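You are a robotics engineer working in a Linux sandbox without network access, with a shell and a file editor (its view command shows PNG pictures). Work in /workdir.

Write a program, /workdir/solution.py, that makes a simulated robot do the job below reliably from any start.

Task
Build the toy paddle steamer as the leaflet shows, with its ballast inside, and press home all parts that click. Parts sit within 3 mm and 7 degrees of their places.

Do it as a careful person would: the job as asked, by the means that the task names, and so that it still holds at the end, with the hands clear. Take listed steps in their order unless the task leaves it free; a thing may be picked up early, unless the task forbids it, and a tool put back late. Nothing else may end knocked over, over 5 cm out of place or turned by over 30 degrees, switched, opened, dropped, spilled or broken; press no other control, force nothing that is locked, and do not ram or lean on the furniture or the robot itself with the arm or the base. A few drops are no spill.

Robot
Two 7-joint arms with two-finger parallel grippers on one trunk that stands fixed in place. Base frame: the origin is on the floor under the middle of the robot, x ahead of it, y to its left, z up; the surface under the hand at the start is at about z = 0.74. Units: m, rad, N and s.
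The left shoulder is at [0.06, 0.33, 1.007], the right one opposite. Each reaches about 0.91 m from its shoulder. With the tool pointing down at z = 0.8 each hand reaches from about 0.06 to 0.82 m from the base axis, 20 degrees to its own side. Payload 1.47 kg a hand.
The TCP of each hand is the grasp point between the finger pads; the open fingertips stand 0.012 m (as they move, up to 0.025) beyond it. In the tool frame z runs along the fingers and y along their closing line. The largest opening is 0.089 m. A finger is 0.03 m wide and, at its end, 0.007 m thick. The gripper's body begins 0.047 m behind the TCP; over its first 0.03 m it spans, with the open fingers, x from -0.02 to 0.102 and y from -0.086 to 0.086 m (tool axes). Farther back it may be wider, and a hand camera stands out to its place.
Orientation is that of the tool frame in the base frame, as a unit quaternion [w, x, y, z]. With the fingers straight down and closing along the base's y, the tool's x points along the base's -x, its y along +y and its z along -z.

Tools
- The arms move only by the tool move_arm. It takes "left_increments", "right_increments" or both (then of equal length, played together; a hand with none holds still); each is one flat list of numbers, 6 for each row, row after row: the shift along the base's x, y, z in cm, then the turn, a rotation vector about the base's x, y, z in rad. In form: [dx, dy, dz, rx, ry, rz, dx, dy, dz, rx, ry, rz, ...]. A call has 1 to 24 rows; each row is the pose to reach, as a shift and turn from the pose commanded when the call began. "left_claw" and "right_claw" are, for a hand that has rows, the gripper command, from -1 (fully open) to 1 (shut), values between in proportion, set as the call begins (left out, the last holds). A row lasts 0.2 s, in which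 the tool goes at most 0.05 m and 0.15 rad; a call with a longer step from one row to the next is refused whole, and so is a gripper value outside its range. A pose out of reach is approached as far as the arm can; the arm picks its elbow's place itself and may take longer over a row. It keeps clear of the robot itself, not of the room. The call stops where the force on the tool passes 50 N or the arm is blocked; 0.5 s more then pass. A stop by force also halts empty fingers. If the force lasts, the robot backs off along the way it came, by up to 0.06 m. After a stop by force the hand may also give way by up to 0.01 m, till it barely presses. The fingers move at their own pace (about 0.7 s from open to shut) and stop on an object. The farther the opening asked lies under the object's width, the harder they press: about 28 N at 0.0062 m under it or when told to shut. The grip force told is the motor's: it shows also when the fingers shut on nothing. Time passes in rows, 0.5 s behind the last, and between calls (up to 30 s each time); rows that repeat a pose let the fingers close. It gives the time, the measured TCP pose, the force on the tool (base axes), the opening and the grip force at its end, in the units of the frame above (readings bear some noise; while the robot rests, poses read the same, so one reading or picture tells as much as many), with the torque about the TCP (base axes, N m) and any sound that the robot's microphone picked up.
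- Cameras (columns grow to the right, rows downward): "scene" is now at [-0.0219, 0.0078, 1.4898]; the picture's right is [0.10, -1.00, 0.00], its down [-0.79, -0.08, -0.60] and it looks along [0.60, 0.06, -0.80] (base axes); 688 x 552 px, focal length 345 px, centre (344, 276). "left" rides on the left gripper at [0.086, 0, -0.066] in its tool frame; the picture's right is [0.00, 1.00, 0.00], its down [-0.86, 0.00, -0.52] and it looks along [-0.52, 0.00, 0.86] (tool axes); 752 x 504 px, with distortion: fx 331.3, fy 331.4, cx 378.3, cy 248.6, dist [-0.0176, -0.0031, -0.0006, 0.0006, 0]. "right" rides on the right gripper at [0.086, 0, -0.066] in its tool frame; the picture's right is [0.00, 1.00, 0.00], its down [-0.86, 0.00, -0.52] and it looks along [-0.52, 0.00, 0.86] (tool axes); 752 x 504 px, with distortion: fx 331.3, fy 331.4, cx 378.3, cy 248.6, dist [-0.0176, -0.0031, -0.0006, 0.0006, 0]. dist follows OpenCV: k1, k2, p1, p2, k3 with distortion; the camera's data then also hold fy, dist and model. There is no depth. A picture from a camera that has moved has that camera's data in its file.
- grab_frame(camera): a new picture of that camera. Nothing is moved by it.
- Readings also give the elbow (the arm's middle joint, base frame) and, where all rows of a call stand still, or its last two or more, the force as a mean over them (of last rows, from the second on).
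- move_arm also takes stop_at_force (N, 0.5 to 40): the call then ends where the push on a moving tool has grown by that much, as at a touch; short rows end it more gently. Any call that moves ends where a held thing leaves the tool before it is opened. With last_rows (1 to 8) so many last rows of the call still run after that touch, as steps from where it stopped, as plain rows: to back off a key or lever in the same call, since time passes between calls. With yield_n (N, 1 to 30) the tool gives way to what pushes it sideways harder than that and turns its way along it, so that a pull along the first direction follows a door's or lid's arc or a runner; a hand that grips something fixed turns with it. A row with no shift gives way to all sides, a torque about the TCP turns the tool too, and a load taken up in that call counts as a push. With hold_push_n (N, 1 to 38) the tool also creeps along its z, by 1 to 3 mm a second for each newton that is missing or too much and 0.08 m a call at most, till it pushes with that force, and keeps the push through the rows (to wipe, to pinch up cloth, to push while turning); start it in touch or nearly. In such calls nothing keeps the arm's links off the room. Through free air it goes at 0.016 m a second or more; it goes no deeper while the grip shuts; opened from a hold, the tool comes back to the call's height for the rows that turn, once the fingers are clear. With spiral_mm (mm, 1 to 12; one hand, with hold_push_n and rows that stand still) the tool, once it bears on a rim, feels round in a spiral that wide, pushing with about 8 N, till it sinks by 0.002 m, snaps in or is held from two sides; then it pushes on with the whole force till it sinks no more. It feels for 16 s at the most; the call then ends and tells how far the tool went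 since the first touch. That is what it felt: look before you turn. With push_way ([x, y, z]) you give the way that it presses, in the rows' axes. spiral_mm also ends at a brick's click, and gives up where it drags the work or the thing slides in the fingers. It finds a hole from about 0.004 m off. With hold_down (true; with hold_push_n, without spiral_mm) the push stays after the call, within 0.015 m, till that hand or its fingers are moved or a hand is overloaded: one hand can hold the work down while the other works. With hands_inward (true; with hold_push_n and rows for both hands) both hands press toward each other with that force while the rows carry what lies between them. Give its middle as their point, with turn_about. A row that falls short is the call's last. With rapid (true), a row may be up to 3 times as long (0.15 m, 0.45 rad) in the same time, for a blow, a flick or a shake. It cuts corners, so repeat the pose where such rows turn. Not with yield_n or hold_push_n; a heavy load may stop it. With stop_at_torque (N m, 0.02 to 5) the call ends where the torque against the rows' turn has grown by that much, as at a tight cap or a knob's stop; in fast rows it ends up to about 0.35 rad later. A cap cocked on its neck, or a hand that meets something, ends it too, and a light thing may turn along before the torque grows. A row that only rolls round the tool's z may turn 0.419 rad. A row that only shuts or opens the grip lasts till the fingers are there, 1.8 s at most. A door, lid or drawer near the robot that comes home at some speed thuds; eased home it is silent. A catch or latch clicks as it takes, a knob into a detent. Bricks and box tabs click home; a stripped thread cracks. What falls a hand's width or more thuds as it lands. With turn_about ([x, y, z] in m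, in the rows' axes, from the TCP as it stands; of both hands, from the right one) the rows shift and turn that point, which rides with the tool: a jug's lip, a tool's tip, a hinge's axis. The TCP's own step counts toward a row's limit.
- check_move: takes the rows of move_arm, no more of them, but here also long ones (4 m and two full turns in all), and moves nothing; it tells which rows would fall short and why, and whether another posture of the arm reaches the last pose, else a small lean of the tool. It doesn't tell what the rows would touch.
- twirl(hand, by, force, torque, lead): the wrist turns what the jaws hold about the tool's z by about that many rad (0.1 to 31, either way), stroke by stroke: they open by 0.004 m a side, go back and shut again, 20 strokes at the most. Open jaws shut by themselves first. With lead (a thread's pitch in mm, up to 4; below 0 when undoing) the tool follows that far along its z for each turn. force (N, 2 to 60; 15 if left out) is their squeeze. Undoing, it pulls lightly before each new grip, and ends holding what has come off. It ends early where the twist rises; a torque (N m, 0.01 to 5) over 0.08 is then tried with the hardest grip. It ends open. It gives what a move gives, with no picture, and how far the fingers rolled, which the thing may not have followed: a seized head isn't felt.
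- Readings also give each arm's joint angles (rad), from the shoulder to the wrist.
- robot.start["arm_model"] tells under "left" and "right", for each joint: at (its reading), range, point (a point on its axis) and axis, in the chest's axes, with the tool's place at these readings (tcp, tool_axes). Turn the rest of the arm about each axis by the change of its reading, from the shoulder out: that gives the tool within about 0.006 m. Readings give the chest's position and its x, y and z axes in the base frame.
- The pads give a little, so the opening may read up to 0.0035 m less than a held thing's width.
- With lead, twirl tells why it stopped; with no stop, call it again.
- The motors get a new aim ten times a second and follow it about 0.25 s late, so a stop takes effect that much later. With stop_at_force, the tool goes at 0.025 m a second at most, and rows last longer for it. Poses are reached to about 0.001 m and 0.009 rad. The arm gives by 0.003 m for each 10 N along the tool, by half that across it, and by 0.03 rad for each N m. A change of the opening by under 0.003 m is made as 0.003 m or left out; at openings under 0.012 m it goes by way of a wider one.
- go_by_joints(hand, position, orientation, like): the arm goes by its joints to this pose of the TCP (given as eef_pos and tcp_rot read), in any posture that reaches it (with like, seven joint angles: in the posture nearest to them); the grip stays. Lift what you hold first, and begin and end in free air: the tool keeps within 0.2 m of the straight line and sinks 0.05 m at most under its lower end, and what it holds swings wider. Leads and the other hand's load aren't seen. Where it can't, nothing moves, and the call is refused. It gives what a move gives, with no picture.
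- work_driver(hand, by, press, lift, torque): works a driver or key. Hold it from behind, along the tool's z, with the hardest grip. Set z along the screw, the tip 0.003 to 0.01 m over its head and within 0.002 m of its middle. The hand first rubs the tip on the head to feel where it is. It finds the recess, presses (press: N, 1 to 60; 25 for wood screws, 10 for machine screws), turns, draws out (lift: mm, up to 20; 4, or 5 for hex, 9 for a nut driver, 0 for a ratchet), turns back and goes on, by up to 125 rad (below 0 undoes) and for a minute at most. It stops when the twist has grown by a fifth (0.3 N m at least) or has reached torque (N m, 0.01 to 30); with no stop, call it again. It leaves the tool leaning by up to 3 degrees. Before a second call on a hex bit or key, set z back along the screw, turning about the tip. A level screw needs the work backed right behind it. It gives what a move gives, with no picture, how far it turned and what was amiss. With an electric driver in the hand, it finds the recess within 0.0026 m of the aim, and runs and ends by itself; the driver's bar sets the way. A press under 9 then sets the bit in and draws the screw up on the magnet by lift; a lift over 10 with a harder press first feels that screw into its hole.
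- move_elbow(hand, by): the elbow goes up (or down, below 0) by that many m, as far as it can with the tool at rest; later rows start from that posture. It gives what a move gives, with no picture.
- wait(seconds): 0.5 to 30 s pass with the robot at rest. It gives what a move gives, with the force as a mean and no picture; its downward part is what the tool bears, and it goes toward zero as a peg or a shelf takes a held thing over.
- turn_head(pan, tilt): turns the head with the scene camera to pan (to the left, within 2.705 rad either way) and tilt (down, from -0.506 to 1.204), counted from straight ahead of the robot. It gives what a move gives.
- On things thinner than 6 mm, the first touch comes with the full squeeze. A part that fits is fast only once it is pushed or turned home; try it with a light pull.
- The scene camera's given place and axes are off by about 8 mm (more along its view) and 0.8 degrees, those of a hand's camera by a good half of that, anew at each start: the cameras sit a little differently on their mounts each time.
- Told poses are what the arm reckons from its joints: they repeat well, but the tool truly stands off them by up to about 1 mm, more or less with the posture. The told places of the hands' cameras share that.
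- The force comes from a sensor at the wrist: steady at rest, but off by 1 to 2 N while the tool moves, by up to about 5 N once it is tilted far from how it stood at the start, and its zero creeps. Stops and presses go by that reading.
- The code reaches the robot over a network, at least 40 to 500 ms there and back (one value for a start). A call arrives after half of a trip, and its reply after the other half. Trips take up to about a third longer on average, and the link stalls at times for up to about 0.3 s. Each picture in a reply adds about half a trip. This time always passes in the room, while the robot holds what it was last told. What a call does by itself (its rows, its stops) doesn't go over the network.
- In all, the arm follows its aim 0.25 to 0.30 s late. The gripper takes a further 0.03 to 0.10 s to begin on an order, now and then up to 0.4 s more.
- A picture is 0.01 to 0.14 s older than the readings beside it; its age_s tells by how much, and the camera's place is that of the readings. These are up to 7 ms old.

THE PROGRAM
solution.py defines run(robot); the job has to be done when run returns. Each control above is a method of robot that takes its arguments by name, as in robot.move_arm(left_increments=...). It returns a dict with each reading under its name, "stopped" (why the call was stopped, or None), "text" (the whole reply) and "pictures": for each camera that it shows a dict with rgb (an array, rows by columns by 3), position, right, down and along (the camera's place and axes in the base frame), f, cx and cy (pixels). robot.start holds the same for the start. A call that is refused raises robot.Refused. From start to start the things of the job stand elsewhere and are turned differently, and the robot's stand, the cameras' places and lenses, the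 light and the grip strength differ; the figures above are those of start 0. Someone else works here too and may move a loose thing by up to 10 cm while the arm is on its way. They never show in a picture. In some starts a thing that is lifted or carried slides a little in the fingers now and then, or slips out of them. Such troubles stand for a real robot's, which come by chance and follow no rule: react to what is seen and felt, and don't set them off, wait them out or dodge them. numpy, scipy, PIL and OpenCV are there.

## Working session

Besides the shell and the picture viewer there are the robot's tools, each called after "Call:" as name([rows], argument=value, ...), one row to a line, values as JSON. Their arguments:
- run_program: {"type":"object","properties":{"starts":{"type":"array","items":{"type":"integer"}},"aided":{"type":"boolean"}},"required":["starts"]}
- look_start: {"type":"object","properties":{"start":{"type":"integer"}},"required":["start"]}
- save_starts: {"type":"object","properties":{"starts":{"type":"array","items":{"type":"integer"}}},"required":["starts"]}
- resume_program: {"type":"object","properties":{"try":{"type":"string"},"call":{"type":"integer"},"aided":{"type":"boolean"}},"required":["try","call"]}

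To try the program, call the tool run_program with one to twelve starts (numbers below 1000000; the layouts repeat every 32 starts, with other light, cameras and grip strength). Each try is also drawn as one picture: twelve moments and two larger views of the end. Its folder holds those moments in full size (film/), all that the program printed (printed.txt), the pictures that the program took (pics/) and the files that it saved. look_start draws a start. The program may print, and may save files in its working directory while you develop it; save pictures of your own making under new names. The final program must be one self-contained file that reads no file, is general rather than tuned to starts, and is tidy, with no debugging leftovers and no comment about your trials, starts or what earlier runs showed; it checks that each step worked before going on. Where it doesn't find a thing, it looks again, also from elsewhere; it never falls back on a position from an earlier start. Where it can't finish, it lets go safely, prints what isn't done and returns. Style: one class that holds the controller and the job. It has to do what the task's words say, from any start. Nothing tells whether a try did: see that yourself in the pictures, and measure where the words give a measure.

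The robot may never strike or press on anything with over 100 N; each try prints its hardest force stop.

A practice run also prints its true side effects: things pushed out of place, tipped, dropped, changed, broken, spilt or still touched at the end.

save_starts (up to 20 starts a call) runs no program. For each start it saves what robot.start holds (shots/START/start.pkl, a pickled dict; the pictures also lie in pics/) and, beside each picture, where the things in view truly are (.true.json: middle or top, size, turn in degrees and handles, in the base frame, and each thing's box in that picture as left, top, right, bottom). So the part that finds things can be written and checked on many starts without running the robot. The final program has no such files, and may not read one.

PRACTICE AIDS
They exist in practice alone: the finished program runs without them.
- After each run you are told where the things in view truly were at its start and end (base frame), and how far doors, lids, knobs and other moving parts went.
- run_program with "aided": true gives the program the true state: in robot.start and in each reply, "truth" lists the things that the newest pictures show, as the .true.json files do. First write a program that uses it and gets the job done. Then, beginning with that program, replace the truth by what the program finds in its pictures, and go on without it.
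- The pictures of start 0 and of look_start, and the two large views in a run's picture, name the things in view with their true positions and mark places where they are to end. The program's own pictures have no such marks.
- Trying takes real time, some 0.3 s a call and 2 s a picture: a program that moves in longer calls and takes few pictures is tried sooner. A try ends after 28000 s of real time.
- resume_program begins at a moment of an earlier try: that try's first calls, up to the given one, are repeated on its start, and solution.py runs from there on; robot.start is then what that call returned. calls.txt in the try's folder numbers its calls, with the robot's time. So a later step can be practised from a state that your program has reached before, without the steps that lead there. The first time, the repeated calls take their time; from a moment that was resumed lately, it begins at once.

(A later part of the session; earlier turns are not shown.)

```bash
cd /workdir && cat src/c_hand* src/d_vision* src/f_arm*
```

```text
# ---------------------------------------------------------------- the gripper, in its tool frame

FULL_OPENING = 89.0
CAMERA_PLACE, CAMERA_WAY = np.array([86.0, 0, -66]), np.array([-0.5175, 0, 0.8556])


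def tip_depth(opening):
    """How far the fingertips stand beyond the TCP; the fingers swing on links."""
    return np.sqrt(55 ** 2 - (opening / 2 - 9) ** 2) - 29.9


def box(x, y, z):
    return [np.array([(a, b, c) for a in x for b in y for c in z], float)]


def finger_pieces(opening):
    y, z = opening / 2, tip_depth(opening)
    knuckle = [(y + 2, z - 40), (y + 16, z - 40), (y + 33, z - 59), (y + 2, z - 75)]
    link = [(y + 25, z - 58), (y + 51 - 0.22 * y, z - 60 - 0.3 * y), (y + 51 - 0.22 * y, z - 85), (y + 2, z - 85)]
    finger = box((-15.5, 15.5), (y, y + 7), (z - 41, z)) + box((-9, 9), (y + 7, y + 13), (z - 41, z - 10))
    finger += [np.array([(x, *point) for x in (-half, half) for point in section])
               for half, section in ((15, knuckle), (7, link))]
    return finger + moved(spin(EZ, PI), finger)


def body_pieces():
    palm = np.r_[box((-27, 27), (-52, 52), (-47,))[0], box((-39, 39), (-52, 52), (-160,))[0]]
    stalk = np.r_[box((30,), (-6, 6), (-130, -114))[0], box((82,), (-6, 6), (-98, -84))[0]]
    camera = np.array([(x, y, z) for y in (-16, 16) for x, z in ((70, -74), (95, -59), (110, -85), (88, -102))])
    return [palm, stalk, camera] + box((-59, -30), (-19, 19), (-122, -80)) + box((-42, 42), (-58, 58), (-300, -160))


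# ---------------------------------------------------------------- cameras

def new_view(picture, errors=np.zeros(10), screens=()):
    """A picture with its camera's pose and optics; screens are things that stand before the lens."""
    axes = np.array([picture["right"], picture["down"], picture["along"]]).T
    told = frame(1000 * np.array(picture["position"]), Rotation.from_matrix(axes).as_matrix())
    image = cv2.GaussianBlur(picture["rgb"].astype(np.float32), (0, 0), 0.7)
    optics = np.array([picture["f"], picture.get("fy", picture["f"]), picture["cx"], picture["cy"],
                       *picture.get("dist", np.zeros(5))])
    view = Record(told=told, optics=optics, image=image, screens=list(screens))
    correct(view, errors)
    return view


def correct(view, errors):
    """errors: the camera's shift and turn on its mount, then those of its focal length, centre and k1."""
    view.pose = view.told @ nudged(np.eye(4), errors[:6])
    view.focal, view.centre = view.optics[:2] * (1 + errors[6]), view.optics[2:4] + errors[7:9]
    view.lens = view.optics[4:] + np.r_[errors[9], 0, 0, 0, 0]


def project(view, points):
    local = apply(inv(view.pose), points)
    x, y = (local[:, :2] / np.maximum(local[:, 2:], 1)).T
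    k1, k2, p1, p2, k3 = view.lens
    square = np.minimum(x * x + y * y, 3)
    gain = 1 + square * (k1 + square * (k2 + square * k3))
    return np.c_[x * gain + 2 * p1 * x * y + p2 * (square + 2 * x * x),
                 y * gain + p1 * (square + 2 * y * y) + 2 * p2 * x * y] * view.focal + view.centre


def on_level(view, pixels, z):
    """Where the lines of sight through these pixels meet the height z."""
    flat = (np.reshape(pixels, (-1, 1, 2)) - view.centre) / view.focal
    flat = cv2.undistortPoints(flat, np.eye(3), view.lens).reshape(-1, 2)
    rays = np.c_[flat, np.ones(len(flat))] @ view.pose[:3, :3].T
    return view.pose[:3, 3] + rays * (z - view.pose[2, 3]) / np.minimum(rays[:, 2:], -1e-3)


def pick_from(image, pixels, method=cv2.INTER_LINEAR):
    return cv2.remap(image, pixels.astype(np.float32), None, method, borderMode=cv2.BORDER_REPLICATE)


def in_sight(view, points, others):
    """Which points are in the picture and not behind one of the others."""
    pixels, eye = project(view, points), view.pose[:3, 3]
    seen = (pixels > 4).all(1) & (pixels < np.array(view.image.shape[1::-1]) - 5).all(1)
    seen &= (points - eye) @ view.pose[:3, 2] > 25
    for other in [*others, *view.screens]:
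        back = inv(other.pose)
        if seen.any():
            seen[seen] = ~hidden(other.shape, apply(back, eye), apply(back, points[seen]))
    return seen


def visible_edges(view, thing, others=()):
    points, normals, outline, clear = contour(thing.shape, apply(inv(thing.pose), view.pose[:3, 3]))
    seen = in_sight(view, apply(thing.pose, clear), [other for other in others if other is not thing])
    return apply(thing.pose, points[seen]), normals[seen] @ thing.pose[:3, :3].T, outline[seen]


def edge_pixels(view, points, normals):
    """The edges' pixels, their directions in the picture and the pixels to a millimetre."""
    pixels = project(view, points)
    step = 10 * (project(view, points + 0.1 * normals) - pixels)
    return pixels, unit(step), norm(step, axis=1)


# ---------------------------------------------------------------- fitting shapes to pictures

def match(view, thing, others, reach):
    """Looks across each of the thing's edges for an edge in the picture: reach pixels each way, more if it is close."""
    points, normals, outline = visible_edges(view, thing, others)
    if len(points) < 4:
        return None
    pixels, ways, scale = edge_pixels(view, points, normals)
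    reach = round(2 * reach * np.clip(np.median(scale) / 2.2, 1, 2.5)) / 2
    steps = np.arange(-reach - 1.5, reach + 1.6, 0.5)
    line, side = pixels[:, None] + steps[:, None] * ways[:, None], ways[:, None, ::-1] * (1, -1)
    left, middle, right = (pick_from(view.image, line + k * side, cv2.INTER_CUBIC) for k in (-1, 0, 1))
    profile = (left + middle + right) / 3
    across = norm(profile[:, 4:] - profile[:, :-4], axis=2) / 2
    strength = np.maximum(across - 0.35 * norm(left - right, axis=2)[:, 2:-2], 0)[:, 1:-1]
    peaks = (across[:, 1:-1] >= across[:, 2:]) & (across[:, 1:-1] > across[:, :-2])
    row, expected, window = np.arange(len(points)), np.zeros(len(points)), reach
    if reach > 3:
        # First the shift and turn of all edges together that suit best, then each edge near that.
        arms = pixels - pixels.mean(0)
        effects = np.c_[ways, (arms * side[:, 0]).sum(1) / max(norm(arms, axis=1).max(), 2 * reach)]
        moves = (np.mgrid[-8:9, -8:9, -8:9:2] * max(1, reach / 8)).reshape(3, -1)
        sizes = (norm(moves[:2], axis=0) + abs(moves[2])) / reach
        moves, some = moves[:, sizes <= 1], row[::len(row) // 250 + 1]
        support = np.minimum(strength, 12)[some[:, None], np.round(2 * (effects[some] @ moves + reach)).astype(int)]
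        expected = effects @ moves[:, (support.sum(0) * (1 - 0.2 * sizes[sizes <= 1] ** 2)).argmax()]
        window = max(3, 0.4 * reach)
    merit = peaks * np.sqrt(strength) * np.exp(-((steps[3:-3] - expected[:, None]) / window) ** 2)
    best = merit.argmax(1)
    before, peak, after = (across[row, best + k] for k in range(3))
    found = merit[row, best] > 0
    miss = found * (steps[best + 3] + 0.25 * (before - after) / np.minimum(before - 2 * peak + after, -1e-6))
    weight = found * np.clip((strength[row, best] - 2) / 7, 0, 1)
    trust = weight / (1 + (4 * (miss - expected) / window) ** 2) / (0.12 + 0.02 * scale ** 2) / np.sqrt(len(points))
    return Record(view=view, thing=thing, points=apply(inv(thing.pose), points), outline=outline, ways=ways,
                  normals=normals @ view.pose[:3, :3] * scale[:, None], pixels=pixels + miss[:, None] * ways,
                  borne=weight * (abs(miss) < np.maximum(1, 0.35 * scale)), trust=trust)


def freedom(members, origin, spread):
    """Things that may move as one about origin; spread: how far, along and round its axes.
    With no origin, the members are views that share their camera's errors."""
    return Record(members=members, poses=[member.pose for member in members], origin=origin,
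                  spread=np.array(spread, float), step=np.zeros(len(spread)))


def slopes(m, points, unknown):
    """How a match's errors change with the unknown's step."""
    normals = m.normals @ m.view.pose[:3, :3].T
    origin = m.view.pose if unknown.origin is None else unknown.origin
    rows = np.c_[normals @ origin[:3, :3], np.cross(points - origin[:3, 3], normals) @ origin[:3, :3]]
    if unknown.origin is None:
        out = m.pixels - m.view.centre
        zoom = (out * m.ways).sum(1)
        return np.c_[-rows, zoom, m.ways, zoom * ((out / m.view.focal) ** 2).sum(1)]
    return rows


def solve(matches, unknowns):
    """One least-squares step for all the unknowns."""
    ends = np.cumsum([len(unknown.step) for unknown in unknowns])
    stiffness = np.concatenate([unknown.spread ** -2 for unknown in unknowns])
    normal, pull = np.diag(stiffness), -stiffness * np.concatenate([unknown.step for unknown in unknowns])
    for m in matches:
        points = apply(m.thing.pose, m.points)
        error = ((project(m.view, points) - m.pixels) * m.ways).sum(1)
        rows = np.zeros((len(points), len(pull)))
        for end, unknown in zip(ends, unknowns):
            if any(member is m.thing or member is m.view for member in unknown.members):
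                rows[:, end - len(unknown.step):end] = slopes(m, points, unknown)
        # Blur swells or shrinks an outline as a whole, which must not be taken for distance.
        swell, give = rows.T @ (m.trust * m.outline), m.trust @ m.outline + 16
        normal += rows.T @ (rows * m.trust[:, None]) - np.outer(swell, swell) / give
        pull -= rows.T @ (m.trust * error) - swell * ((m.trust * m.outline) @ error) / give
    for unknown, step in zip(unknowns, np.split(np.linalg.solve(normal, pull), ends[:-1])):
        unknown.step = unknown.step + step
        for member, pose in zip(unknown.members, unknown.poses):
            if unknown.origin is None:
                correct(member, unknown.step)
            else:
                member.pose = unknown.origin @ nudged(np.eye(4), unknown.step) @ inv(unknown.origin) @ pose


def fit(views, groups, others, reaches=(6, 4, 2.5, 1.5, 1.5), mounts=()):
    """Moves the groups till their edges lie on those in the views. Gives the last matches."""
    matches = []
    for reach in reaches:
        matches = [match(view, thing, others, reach) for view in views for group in groups for thing in group.members]
        matches = [m for m in matches if m]
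        solve(matches, [*groups, *mounts])
    return matches


def edge_count(matches):
    return sum(len(m.points) for m in matches)


def agreement(matches, least=12):
    """The share of the edges in sight that the pictures bear out."""
    return sum(m.borne.sum() for m in matches) / max(edge_count(matches), least)


# ---------------------------------------------------------------- the arms

SIDES = {"left": 1, "right": -1}
UPPER_ARM, FOREARM, LONGEST_SPAN = 297.7, 351.2, 642.0


def shoulder(hand):
    return np.array([60, 330 * SIDES[hand], 1007.0])


def angle_about(axis, start, end):
    return np.arctan2((axis * np.cross(start, end)).sum(-1), (start * end).sum(-1))


def corner_angle(side, other, opposite):
    return np.arccos(np.clip((side ** 2 + other ** 2 - opposite ** 2) / (2 * side * other), -1, 1))


def posture(hand, pose):
    """How the arm reaches the pose, or each of many, with its elbow straight above the line from shoulder to wrist."""
    along = pose[..., :3, 2]
    flange = forearm = pose[..., :3, 3] - 247 * along - shoulder(hand)
    for _ in range(5):
        crank = unit(forearm - along * (forearm * along).sum(-1, keepdims=True))
        wrist = flange - 76 * crank
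        span, outward_way = norm(wrist, axis=-1), unit(wrist * (1, 1, 0))
        rise = np.arcsin(wrist[..., 2] / span)
        slope = rise - corner_angle(FOREARM, span, UPPER_ARM) - 0.2225
        forearm = outward_way * np.cos(slope)[..., None] + EZ * np.sin(slope)[..., None]
    lean, mirror = PI / 2 - rise - corner_angle(UPPER_ARM, span, FOREARM) - 0.1773, -SIDES[hand]
    joints = [mirror * heading(wrist), lean, 0 * lean, PI / 2 - slope - lean,
              mirror * angle_about(forearm, np.cross(EZ, outward_way), np.cross(crank, along)),
              np.arccos((forearm * along).sum(-1)), mirror * angle_about(along, crank, pose[..., :3, 0])]
    return Record(joints=np.array(joints), span=span, wrist=wrist + shoulder(hand), forearm=forearm)


def strain(arm):
    """How awkward a posture is; infinite where it is out of reach or too near a joint's limit."""
    roll, bend, twist = abs(arm.joints[4:])
    cost = np.maximum(0, arm.span - 600) / 40 + 3 * np.maximum(0, 0.45 - bend)
    cost += 0.1 * twist + 1.5 * np.maximum(0, twist - 1.4) ** 2
    return np.where((arm.span > 190) & (arm.span < LONGEST_SPAN) & (twist < 2.5) & (roll < 2.4) & (bend > 0.2), cost, np.inf)


def within_reach(hand, pose):
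    """The pose, brought toward the shoulder as far as the arm needs."""
    for _ in range(3):
        arm = posture(hand, pose)
        pose = shift(*min(0, LONGEST_SPAN - arm.span) * unit((arm.wrist - shoulder(hand)) * (1, 1, 0))) @ pose
    return pose


def tool_pose(place, bearing, lean=0.0, roll=0.0):
    """Fingers down and camera toward the bearing; then leaned that way, and rolled about the fingers."""
    return shift(*place) @ spin(EZ, bearing) @ spin(EY, -lean) @ spin(EZ, roll) @ spin(EX, PI)


def viewing_pose(hand, point, distance, lean, roll):
    """The tool's pose for its camera to look at the point, leaning away from the shoulder."""
    pose = tool_pose((0, 0, 0), heading(point - shoulder(hand)), lean, roll)
    return shift(*(point - apply(pose, CAMERA_PLACE + distance * CAMERA_WAY))) @ pose


def route(hand, start, end):
    """Poses from start to end, turning the way round that the last joint's range allows."""
    swing = np.cross(start[:3, 2], end[:3, 2])
    swing = unit(swing) * np.arctan2(norm(swing), start[:3, 2] @ end[:3, 2])
    twist = angle_about(end[:3, 2], nudged(start, np.r_[0, 0, 0, swing])[:3, 0], end[:3, 0])
    wanted = SIDES[hand] * (posture(hand, start).joints[6] - posture(hand, end).joints[6])
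    twist = wanted + wrap(twist - wanted)
    step = np.r_[end[:3, 3] - start[:3, 3], swing]
    count = int(max(norm(step[:3]) / 20, np.hypot(norm(swing), twist) / 0.065)) + 1
    return [nudged(start, step * share) @ spin(EZ, twist * share) for share in np.arange(count + 1) / count]


# ---------------------------------------------------------------- keeping clear of things

@cache
def finger_points(opening, deeper=0.0):
    points, sparse = surface(finger_pieces(opening), 4), surface(finger_pieces(opening), 8)
    return np.r_[points[points[:, 2] > 8], sparse[sparse[:, 2] <= 8]] + deeper * EZ


BODY_POINTS = surface(body_pieces(), 20)
BALL = 62 * unit(np.random.default_rng(0).normal(size=(100, 3)))
LEEWAY = 40


def terrain(things, table=None, shunned=()):
    """The things' heights, each widened a little, some more and generously. Beside the table may be a wall.
    The shunned poses of the tool are those at which something went wrong."""
    heights = height_map(things)
    if table is not None:
        sides = GRID[table][:, 1]
        y = np.arange(heights.shape[1]) + CORNER[1]
        heights[:, (y < sides.min() - LEEWAY) | (y > sides.max() + LEEWAY)] = 2 * TABLE
    return Record(fine=cv2.dilate(heights, disc(1)), middling=cv2.dilate(heights, disc(5)),
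                  coarse=cv2.dilate(heights, disc(9)), shunned=shunned)


def headroom(heights, points):
    return (points[..., 2] - under(heights, points)).min(1) if len(points) else np.zeros(0)


def placed(poses, points):
    """A row of the points for each of the poses."""
    points = np.c_[points, np.ones(len(points))].astype(np.float32)
    return (np.reshape(poses, (-1, 4, 4))[:, :3].astype(np.float32) @ points.T).transpose(0, 2, 1)


def links(hand, poses):
    """Points round the wrist and the forearm, for each of the poses."""
    arm = posture(hand, poses)
    return np.concatenate([(arm.wrist - back * arm.forearm)[:, None] + BALL for back in (0, 80, 160)], 1)


def crowding(poses, width, gap, ground):
    """The cost of coming straight down to each pose with the fingers a gap wider than width on each side."""
    opening = round(width + 2 * gap)
    fingers = placed(poses, finger_points(opening, round(tip_depth(width) - tip_depth(opening), 1)))
    room = headroom(ground.coarse, placed(poses, BODY_POINTS))
    cost = 0.6 * (headroom(ground.middling, fingers) < 0.4) + np.maximum(0, 20 - room) / 20
    return np.where((headroom(ground.fine, fingers) > 0.4) & (room > 4), cost, np.inf)


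def awkwardness(hand, poses, width, gap, ground):
    """The cost of taking or leaving a part at each of these poses of the tool."""
    cost = strain(posture(hand, poses)) + 0.6 * (1 + poses[:, 2, 2])
    cost[posture(hand, shift(z=60) @ poses).span > LONGEST_SPAN + 3] = np.inf
    for pose in ground.shunned:
        cost += (norm(poses[:, :3, 3] - pose[:3, 3], axis=1) < 12) & (norm((poses - pose)[:, :3, :3], axis=(1, 2)) < 0.6)
    within = np.flatnonzero(cost < np.inf)
    for some in np.array_split(within, len(within) // 100 + 1):
        cost[some] += crowding(poses[some], width, gap, ground)
        cost[some[headroom(ground.coarse, links(hand, poses[some])) < 4]] = np.inf
    return cost
```

```bash
cd /workdir && cat src/e_finding*
```

```text
# ---------------------------------------------------------------- finding things

WOOD = np.array([190, 135, 72])
# Ranges of hue (degrees), saturation and value, once the picture is balanced on the table's wood.
TINTS = {
    "wood": ((24, 39), (0.42, 0.8), (0.4, 1.1)),
    "red": ((-12, 14), (0.48, 1), (0.25, 2)),
    "orange": ((12, 33), (0.75, 1), (0.45, 2)),
    "brown": ((13, 27), (0.52, 1), (0.17, 0.6)),
    "yellow": ((38, 60), (0.72, 1), (0.35, 2)),
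    "cream": ((39, 64), (0.24, 0.6), (0.68, 2)),
    "green": ((62, 135), (0.4, 1), (0.06, 2)),
    "teal": ((140, 190), (0.33, 1), (0.25, 2)),
    "blue": ((195, 235), (0.2, 1), (0.25, 2)),
    "pale": ((-60, 300), (0, 0.38), (0.35, 2)),
    "black": ((-60, 300), (0, 1), (0, 0.24)),
}
CELL = 2.0
CORNER = np.array([260.0, -700.0])
GRID = np.mgrid[0:370, 0:700].transpose(1, 2, 0) * CELL + CORNER


def height_map(things):
    """The height of the highest thing over each square millimetre of the table."""
    heights = np.full((2 * GRID.shape[0], 2 * GRID.shape[1]), TABLE, np.float32)
    solids = [apply(thing.pose, corners) for thing in things for corners in thing.shape.solids]
    for corners in sorted(solids, key=lambda corners: corners[:, 2].max()):
        outline = cv2.convexHull((16 * (corners[:, :2] - CORNER)[:, ::-1]).astype(np.int32))
        cv2.fillConvexPoly(heights, outline, corners[:, 2].max(), shift=4)
    return heights


def under(heights, points, cell=1):
    """The map's values under the points, which come in rows."""
    return pick_from(heights, (points[..., 1::-1] - CORNER[::-1].astype(np.float32)) / cell, cv2.INTER_NEAREST)


def disc(radius):
    return cv2.getStructuringElement(cv2.MORPH_ELLIPSE, (2 * radius + 1,) * 2)


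def room_left(table, things):
    """For each cell of the grid, how far it is from these things and from the table's edges."""
    free = table & (height_map(things)[::2, ::2] <= TABLE)
    return CELL * cv2.distanceTransform(np.pad(free, 1).astype(np.uint8), cv2.DIST_L2, 5)[1:-1, 1:-1]


def hsv(image):
    colours = cv2.cvtColor((image / 255).astype(np.float32), cv2.COLOR_RGB2HSV)
    colours[..., 0] = (colours[..., 0] + 60) % 360 - 60
    return colours


def tinted(view, tint):
    """The pixels of this colour, as ones."""
    def within(colours, ranges):
        return cv2.inRange(colours, *np.array(ranges, float).T) > 0

    if not hasattr(view, "colours"):
        wood = view.image[within(hsv(view.image), TINTS["wood"])]
        view.colours = hsv(view.image * (WOOD / np.median(wood, 0) if len(wood) > 5000 else 1))
    return within(view.colours, TINTS[tint]).astype(np.float32)


def silhouette(view, things, marked=()):
    """Ones where the view shows these things, and twos where it shows the marked ones."""
    mask = np.zeros(view.image.shape[:2], np.uint8)
    solids = [(apply(thing.pose, corners), value) for value, group in ((1, things), (2, marked))
              for thing in group for corners in thing.shape.solids]
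    for corners, value in sorted(solids, key=lambda solid: solid[0][:, 2].max()):
        if apply(inv(view.pose), corners)[:, 2].min() > 5:
            cv2.fillConvexPoly(mask, cv2.convexHull((16 * project(view, corners)).astype(np.int32)), value, shift=4)
    return mask


def clues(view, tint, known):
    """Where the view would tell of a new thing of this colour: fully, or less where known things of other
    colours may stand before it."""
    alike = [thing for thing in known if thing.kind not in KINDS or KINDS[thing.kind].tint == tint]
    mask = silhouette(view, [thing for thing in known if not any(thing is other for other in alike)], alike)
    telling = np.where(mask > 0, 0.3 + 0.7 * tinted(view, tint), 1).astype(np.float32)
    telling[cv2.dilate(silhouette(view, view.screens), disc(10)) | cv2.dilate(mask // 2, disc(3)) > 0] = 0
    telling[[0, -1]], telling[:, [0, -1]] = 0, 0
    return telling


def colour_maps(views, tint, levels, known=()):
    """For each of these heights over each cell of the grid, the share of the views that show the colour there."""
    votes, voters = np.zeros((2, len(levels), *GRID.shape[:2]), np.float32)
    for view in views:
        telling, coloured = clues(view, tint, known), tinted(view, tint)
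        for i, level in enumerate(levels):
            points = np.insert(GRID[2::5, 2::5], 2, level, axis=2)
            pixels = project(view, points.reshape(-1, 3)).reshape(*points.shape[:2], 2)
            pixels, depth = (cv2.resize(coarse, GRID.shape[1::-1])
                             for coarse in (pixels, (points - view.pose[:3, 3]) @ view.pose[:3, 2]))
            weight = pick_from(telling, pixels) * (depth > 40) * (300 / np.maximum(depth, 150)) ** 2
            votes[i] += weight * pick_from(coloured, pixels)
            voters[i] += weight
    return votes / (voters + 0.15)


def patches(shares, length, width, count):
    """The middles of the patches of about this size that stand out best, each with its contrast."""
    inner = max(3, int(np.sqrt(length * width) / CELL) | 1)
    contrast = cv2.blur(shares, (inner, inner)) - cv2.blur(shares, (3 * inner, 3 * inner))
    for _ in range(count):
        if (height := contrast.max()) > 0.04:
            peak = place = GRID.reshape(-1, 2)[contrast.argmax()]
            for _ in range(4):
                near = norm(GRID - place, axis=2) < 0.62 * max(length, width)
                place = np.average(GRID[near], 0, shares[near] + 1e-6)
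            contrast[near | (norm(GRID - peak, axis=2) < inner * CELL)] = 0
            yield place, height


def edge_field(view, tint, blur):
    """How crisply, and which way, edges run near this colour: as the cosine and sine of twice their angle."""
    gx, gy = (cv2.Sobel(view.image, -1, *order, scale=1 / 8) for order in ((1, 0), (0, 1)))
    xx, yy, xy = (gx * gx).sum(2), (gy * gy).sum(2), (gx * gy).sum(2)
    ridge = np.maximum(np.sqrt(xx + yy) - cv2.GaussianBlur(np.sqrt(xx + yy), (0, 0), 2), 0)
    strength = np.minimum(5 * cv2.blur(tinted(view, tint), (9, 9)), 1) * ridge / (ridge + 2)
    return cv2.GaussianBlur(np.dstack([xx - yy, 2 * xy]) * (strength / (xx + yy + 1))[..., None], (0, 0), blur)


def rough_poses(kind, rest, place, views, known, body):
    """The likeliest few poses of a part that rests near this place."""
    def shifted_pixels(view, points):
        return project(view, (points + shifts[:, None]).reshape(-1, 3)).reshape(len(shifts), -1, 2)

    tint, spacing = KINDS[kind].tint, max(0.06 * SHAPES[kind].extent, 1.3)
    shifts = np.mgrid[-8:9, -8:9, 0:1].reshape(3, -1).T * spacing
    step = PI / 36 if SHAPES[kind].extent > 80 else PI / 18
    yaws = np.arange(0, 2 * PI / folds(kind, rest) - 0.01, step) if folds(kind, rest) < ROUND else [0]
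    poses = [shift(*place) @ spin(EZ, yaw) @ rest for yaw in yaws]
    skin = part_points(kind)[::len(part_points(kind)) // 60 + 1]
    edges, colours = np.zeros((2, len(poses), len(shifts)))
    for view in views:
        field = edge_field(view, tint, 0.8 * spacing * view.focal[0] / norm(view.pose[:3, 3] - poses[0][:3, 3]))
        mask = tinted(view, tint)
        for i, pose in enumerate(poses):
            points, normals, _ = visible_edges(view, new_thing(kind, pose, body), known)
            if len(points) > 4:
                stride = len(points) // 100 + 1
                u, v = edge_pixels(view, points[::stride], normals[::stride])[1].T
                found = pick_from(field, shifted_pixels(view, points[::stride]))
                edges[i] += stride * (found * np.c_[u * u - v * v, 2 * u * v]).sum((1, 2))
                colours[i] += pick_from(mask, shifted_pixels(view, apply(pose, skin))).mean(1)
    scores = (edges * (0.2 + colours)).reshape(len(poses), 17, 17)
    peaks = np.argwhere((scores == maximum_filter(scores, 3, mode="wrap")) & (scores > 0.5 * scores.max()))
    return [shift(*shifts[17 * i + j]) @ poses[k] for k, i, j in sorted(peaks, key=lambda peak: -scores[tuple(peak)])[:5]]


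def nearest_views(views, point, count):
    """The views that show the point best."""
    def poorness(view):
        local = apply(inv(view.pose), point)
        return norm(local) * (1 + (local[0] ** 2 + local[1] ** 2) / local[2] ** 2)

    return sorted((view for view in views if in_sight(view, point[None], ())[0]), key=poorness)[:count]


def colour_share(thing, views, known):
    """How much of the thing has its colour in the views."""
    skin, others = apply(thing.pose, part_points(thing.kind)), [other for other in known if other is not thing]
    shown = [pick_from(tinted(view, KINDS[thing.kind].tint), project(view, skin)[None])[0][in_sight(view, skin, others)]
             for view in views]
    return sum(colours.sum() for colours in shown) / max(sum(map(len, shown)), 5)


def rate(thing, matches, views, known, least=12):
    """Notes how well the views show the thing: as a score up to 1, and as the sum of what speaks for it."""
    thing.score = agreement(matches, least) * min(1, 0.3 + 2.5 * colour_share(thing, views, known))
    thing.evidence = (thing.score - 0.35) * max(edge_count(matches), least)


def play(thing, slack=10.0, rise=0.03):
    """Frees the thing to slide and turn on the table, or every way if it is perched."""
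    thing.pose = thing.pose if thing.perched else settled(thing.kind, thing.pose)
    spread = (slack, slack, slack, 0.03 * slack, 0.03 * slack, 0.3) if thing.perched else (slack, slack, rise, 0.001, 0.001, 0.3)
    return freedom([thing], frame(middle_of(thing)), spread)


def hole_evidence(barrel, views):
    """How much more the pictures show the dark hole at the barrel's foot than at its top."""
    darkness = []
    for z, up in ((0, -1), (22, 1)):
        centre, total, weights = apply(barrel.pose, z * EZ), 0.0, 0.05
        for view in views:
            way = view.pose[:3, 3] - centre
            facing = up * barrel.pose[:3, 2] @ unit(way)
            if facing > 0.3 and in_sight(view, centre[None], ())[0]:
                inner, outer = (pick_from(view.image, project(view, apply(barrel.pose, circle(12) * size + z * EZ))[None])
                                for size in (1.5, 6))
                weight = (300 * facing / norm(way)) ** 2
                total, weights = total + weight * (0.72 - inner.mean() / outer.mean()), weights + weight
        darkness.append(total / weights)
    return darkness[0] - darkness[1]


def turn_over(part):
    part.pose = part.pose @ shift(z=2 * part.shape.middle[2]) @ spin(EX, PI)


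def fits_among(part, known):
    """Whether the part keeps, for the most, out of the known things."""
    points = apply(part.pose, part_points(part.kind))
    within = points[:, 2] < TABLE - 3
    for other in known:
        depths = np.c_[apply(inv(other.pose), points), np.ones(len(points))] @ other.shape.planes.T
        within |= (np.maximum.reduceat(depths, other.shape.starts, 1) < -1.4).any(1)
    return within.mean() < 0.15


def locate(kind, place, views, known, body=None):
    """The ways that a part fits on the table near this place."""
    found = []
    views = nearest_views(views, np.r_[place, TABLE + 10], 3)
    for rank, rest in enumerate(KINDS[kind].rests if views else []):
        for pose in rough_poses(kind, resting(kind, rest), place, views[:2], known, body):
            thing = new_thing(kind, pose, body)
            wide = max(0.1 * thing.shape.extent, 4)
            matches = fit(views, [play(thing, rise=0.3 * wide)], known, (wide, wide, (wide + 4) / 2, 4, 3, 2, 1.5))
            rate(thing, matches, views, known, 0.25 * len(thing.shape.core))
            thing.pose, thing.evidence = settled(kind, thing.pose), thing.evidence - 0.1 * abs(thing.evidence) * (rank > 0)
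            found.append(thing)
    return distinct(found)


def find(kind, views, table, known, count, least=0.5, body=None):
    """Up to count parts of this kind on the table, other than the known ones."""
    room, found = room_left(table, known), []
    span = np.ptp(apply(tipped(KINDS[kind].rests[0]), SHAPES[kind].corners), axis=0)
    shares = colour_maps(views, KINDS[kind].tint, TABLE + span[2] * np.array([0.35, 0.6, 0.85]), known).mean(0)
    for place, _ in patches(shares * (room > 8), *span[:2], 10):
        found += [thing for thing in locate(kind, place, views, known, body)
                  if under(room, middle_of(thing)[None, None], CELL) > 4]
        found = distinct(found)
        if sum(thing.score > 0.72 for thing in found) >= count:
            break
    return [thing for thing in found[:count] if thing.score > least]


def distinct(things):
    """For each place the thing that most speaks for; the best scoring first."""
    chosen = []
    for thing in sorted(things, key=lambda thing: -thing.evidence):
        if all(norm(middle_of(thing) - middle_of(other)) > 20 for other in chosen):
            chosen.append(thing)
    return sorted(chosen, key=lambda thing: -thing.score)


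def glimpses(kind, views, table, known, count):
    """The points, on the table or on what stands there, that have the colour of this kind of part."""
    levels = TABLE + np.arange(8, 130, 12)
    support = cv2.dilate(height_map(known)[::2, ::2], disc(round(0.5 * SHAPES[kind].extent)))
    inland = room_left(table, [thing for thing in known if thing.kind == "leaflet"]) > 12
    width, length = np.sort(np.ptp(SHAPES[kind].corners, axis=0))[1:]
    found = [(contrast, np.r_[place, level])
             for level, shares in zip(levels, colour_maps(views, KINDS[kind].tint, levels, known))
             for place, contrast in patches(shares ** 2 * (inland & (level < support + 30)), length, width, count)]
    chosen = []
    for _, point in sorted(found, key=lambda entry: -entry[0]):
        if all(norm((point - other)[:2]) > max(30, 0.5 * length) for other in chosen):
            chosen.append(point)
    return chosen[:count]


def locate_perched(kind, point, views, known):
    """The ways that a part fits near this point, however it is turned: first by its colour, then by its edges."""
    def cover(pose):
        total, corners = 0.0, apply(pose, body.corners)
        for view, gain in zip(views, gains):
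            pixels, mask = (4 * project(view, corners)).astype(np.int32), np.zeros(gain.shape, np.uint8)
            for outline in np.split(pixels, ends):
                cv2.fillConvexPoly(mask, cv2.convexHull(outline), 1, shift=4)
            total += cv2.sumElems(cv2.copyTo(gain, mask))[0]
        return total * (1 - np.sign(total) * 0.05 * max(0, TABLE - 2 - corners[:, 2].min()))

    def climb(pose, size):
        best = cover(pose @ to_middle)
        for share in np.geomspace(size, 0.25 * size, 130):
            trial = nudged(pose, share * random.normal(size=6) * (random.random(6) < 0.5) * np.repeat([body.extent / 2, 1], 3))
            if (value := cover(trial @ to_middle)) > best:
                best, pose = value, trial
        return best, pose

    body, tint, random = SHAPES[kind], KINDS[kind].tint, np.random.default_rng(0)
    to_middle, ends = shift(*-body.middle), np.cumsum([len(corners) for corners in body.solids])[:-1]
    gains = [cv2.resize(clues(view, tint, known) * (1.7 * tinted(view, tint) - 0.7), None, fx=0.25, fy=0.25,
                        interpolation=cv2.INTER_AREA) for view in views]
    turns = Rotation.random(600, random).as_matrix()
    point = climb(max((frame(point, turn) for turn in turns[:100]), key=lambda pose: cover(pose @ to_middle)), 0.6)[1][:3, 3]
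    starts = sorted((frame(point, turn) for turn in turns), key=lambda pose: -cover(pose @ to_middle))[:24]
    peaks = sorted((climb(pose, 0.3) for pose in starts), key=lambda entry: -entry[0])[:8]
    found = []
    for (_, pose), flip in product(peaks, (np.eye(4), spin(EX, PI), spin(EY, PI), spin(EZ, PI))):
        thing = new_thing(kind, climb(pose @ flip, 0.12)[1] @ to_middle, perched=True)
        rate(thing, fit(views, [play(thing)], known, (9, 7, 5, 4, 3, 2, 1.5)), views, known, 0.25 * len(body.core))
        thing.pose, thing.evidence = plainest(kind, thing.pose), 0.8 * thing.evidence
        found.append(thing)
    return distinct(found)


def find_table(views):
    """The cells of the grid that lie on the table, and the leaflet, at whose foot the wood ends."""
    wood = colour_maps(views, "wood", [TABLE])[0]
    _, labels, sizes, _ = cv2.connectedComponentsWithStats(cv2.erode((wood > 0.6).astype(np.uint8), disc(2)))
    outline = cv2.convexHull(np.argwhere(labels == 1 + sizes[1:, 4].argmax())[:, ::-1].astype(np.int32))
    table = cv2.fillConvexPoly(np.zeros(wood.shape, np.uint8), outline, 1) > 0
    local = np.mgrid[-170:171:2, -560:561:2].transpose(1, 2, 0)
    best, pose = -np.inf, None
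    for yaw in rad(np.arange(-24, 25, 1.5)):
        turned = shift(800, 0, TABLE) @ spin(EZ, yaw)
        cells = (local @ turned[:2, :2].T + turned[:2, 3] - CORNER) / CELL
        strips = cv2.blur(pick_from(wood, cells[..., ::-1]), (210, 6))
        drop = strips[:-6] - strips[6:]
        i, j = np.unravel_index(drop.argmax(), drop.shape)
        if drop[i, j] > best:
            best, pose = drop[i, j], turned @ shift(*local[i + 3, j])
    return table, new_thing("leaflet", pose)
```

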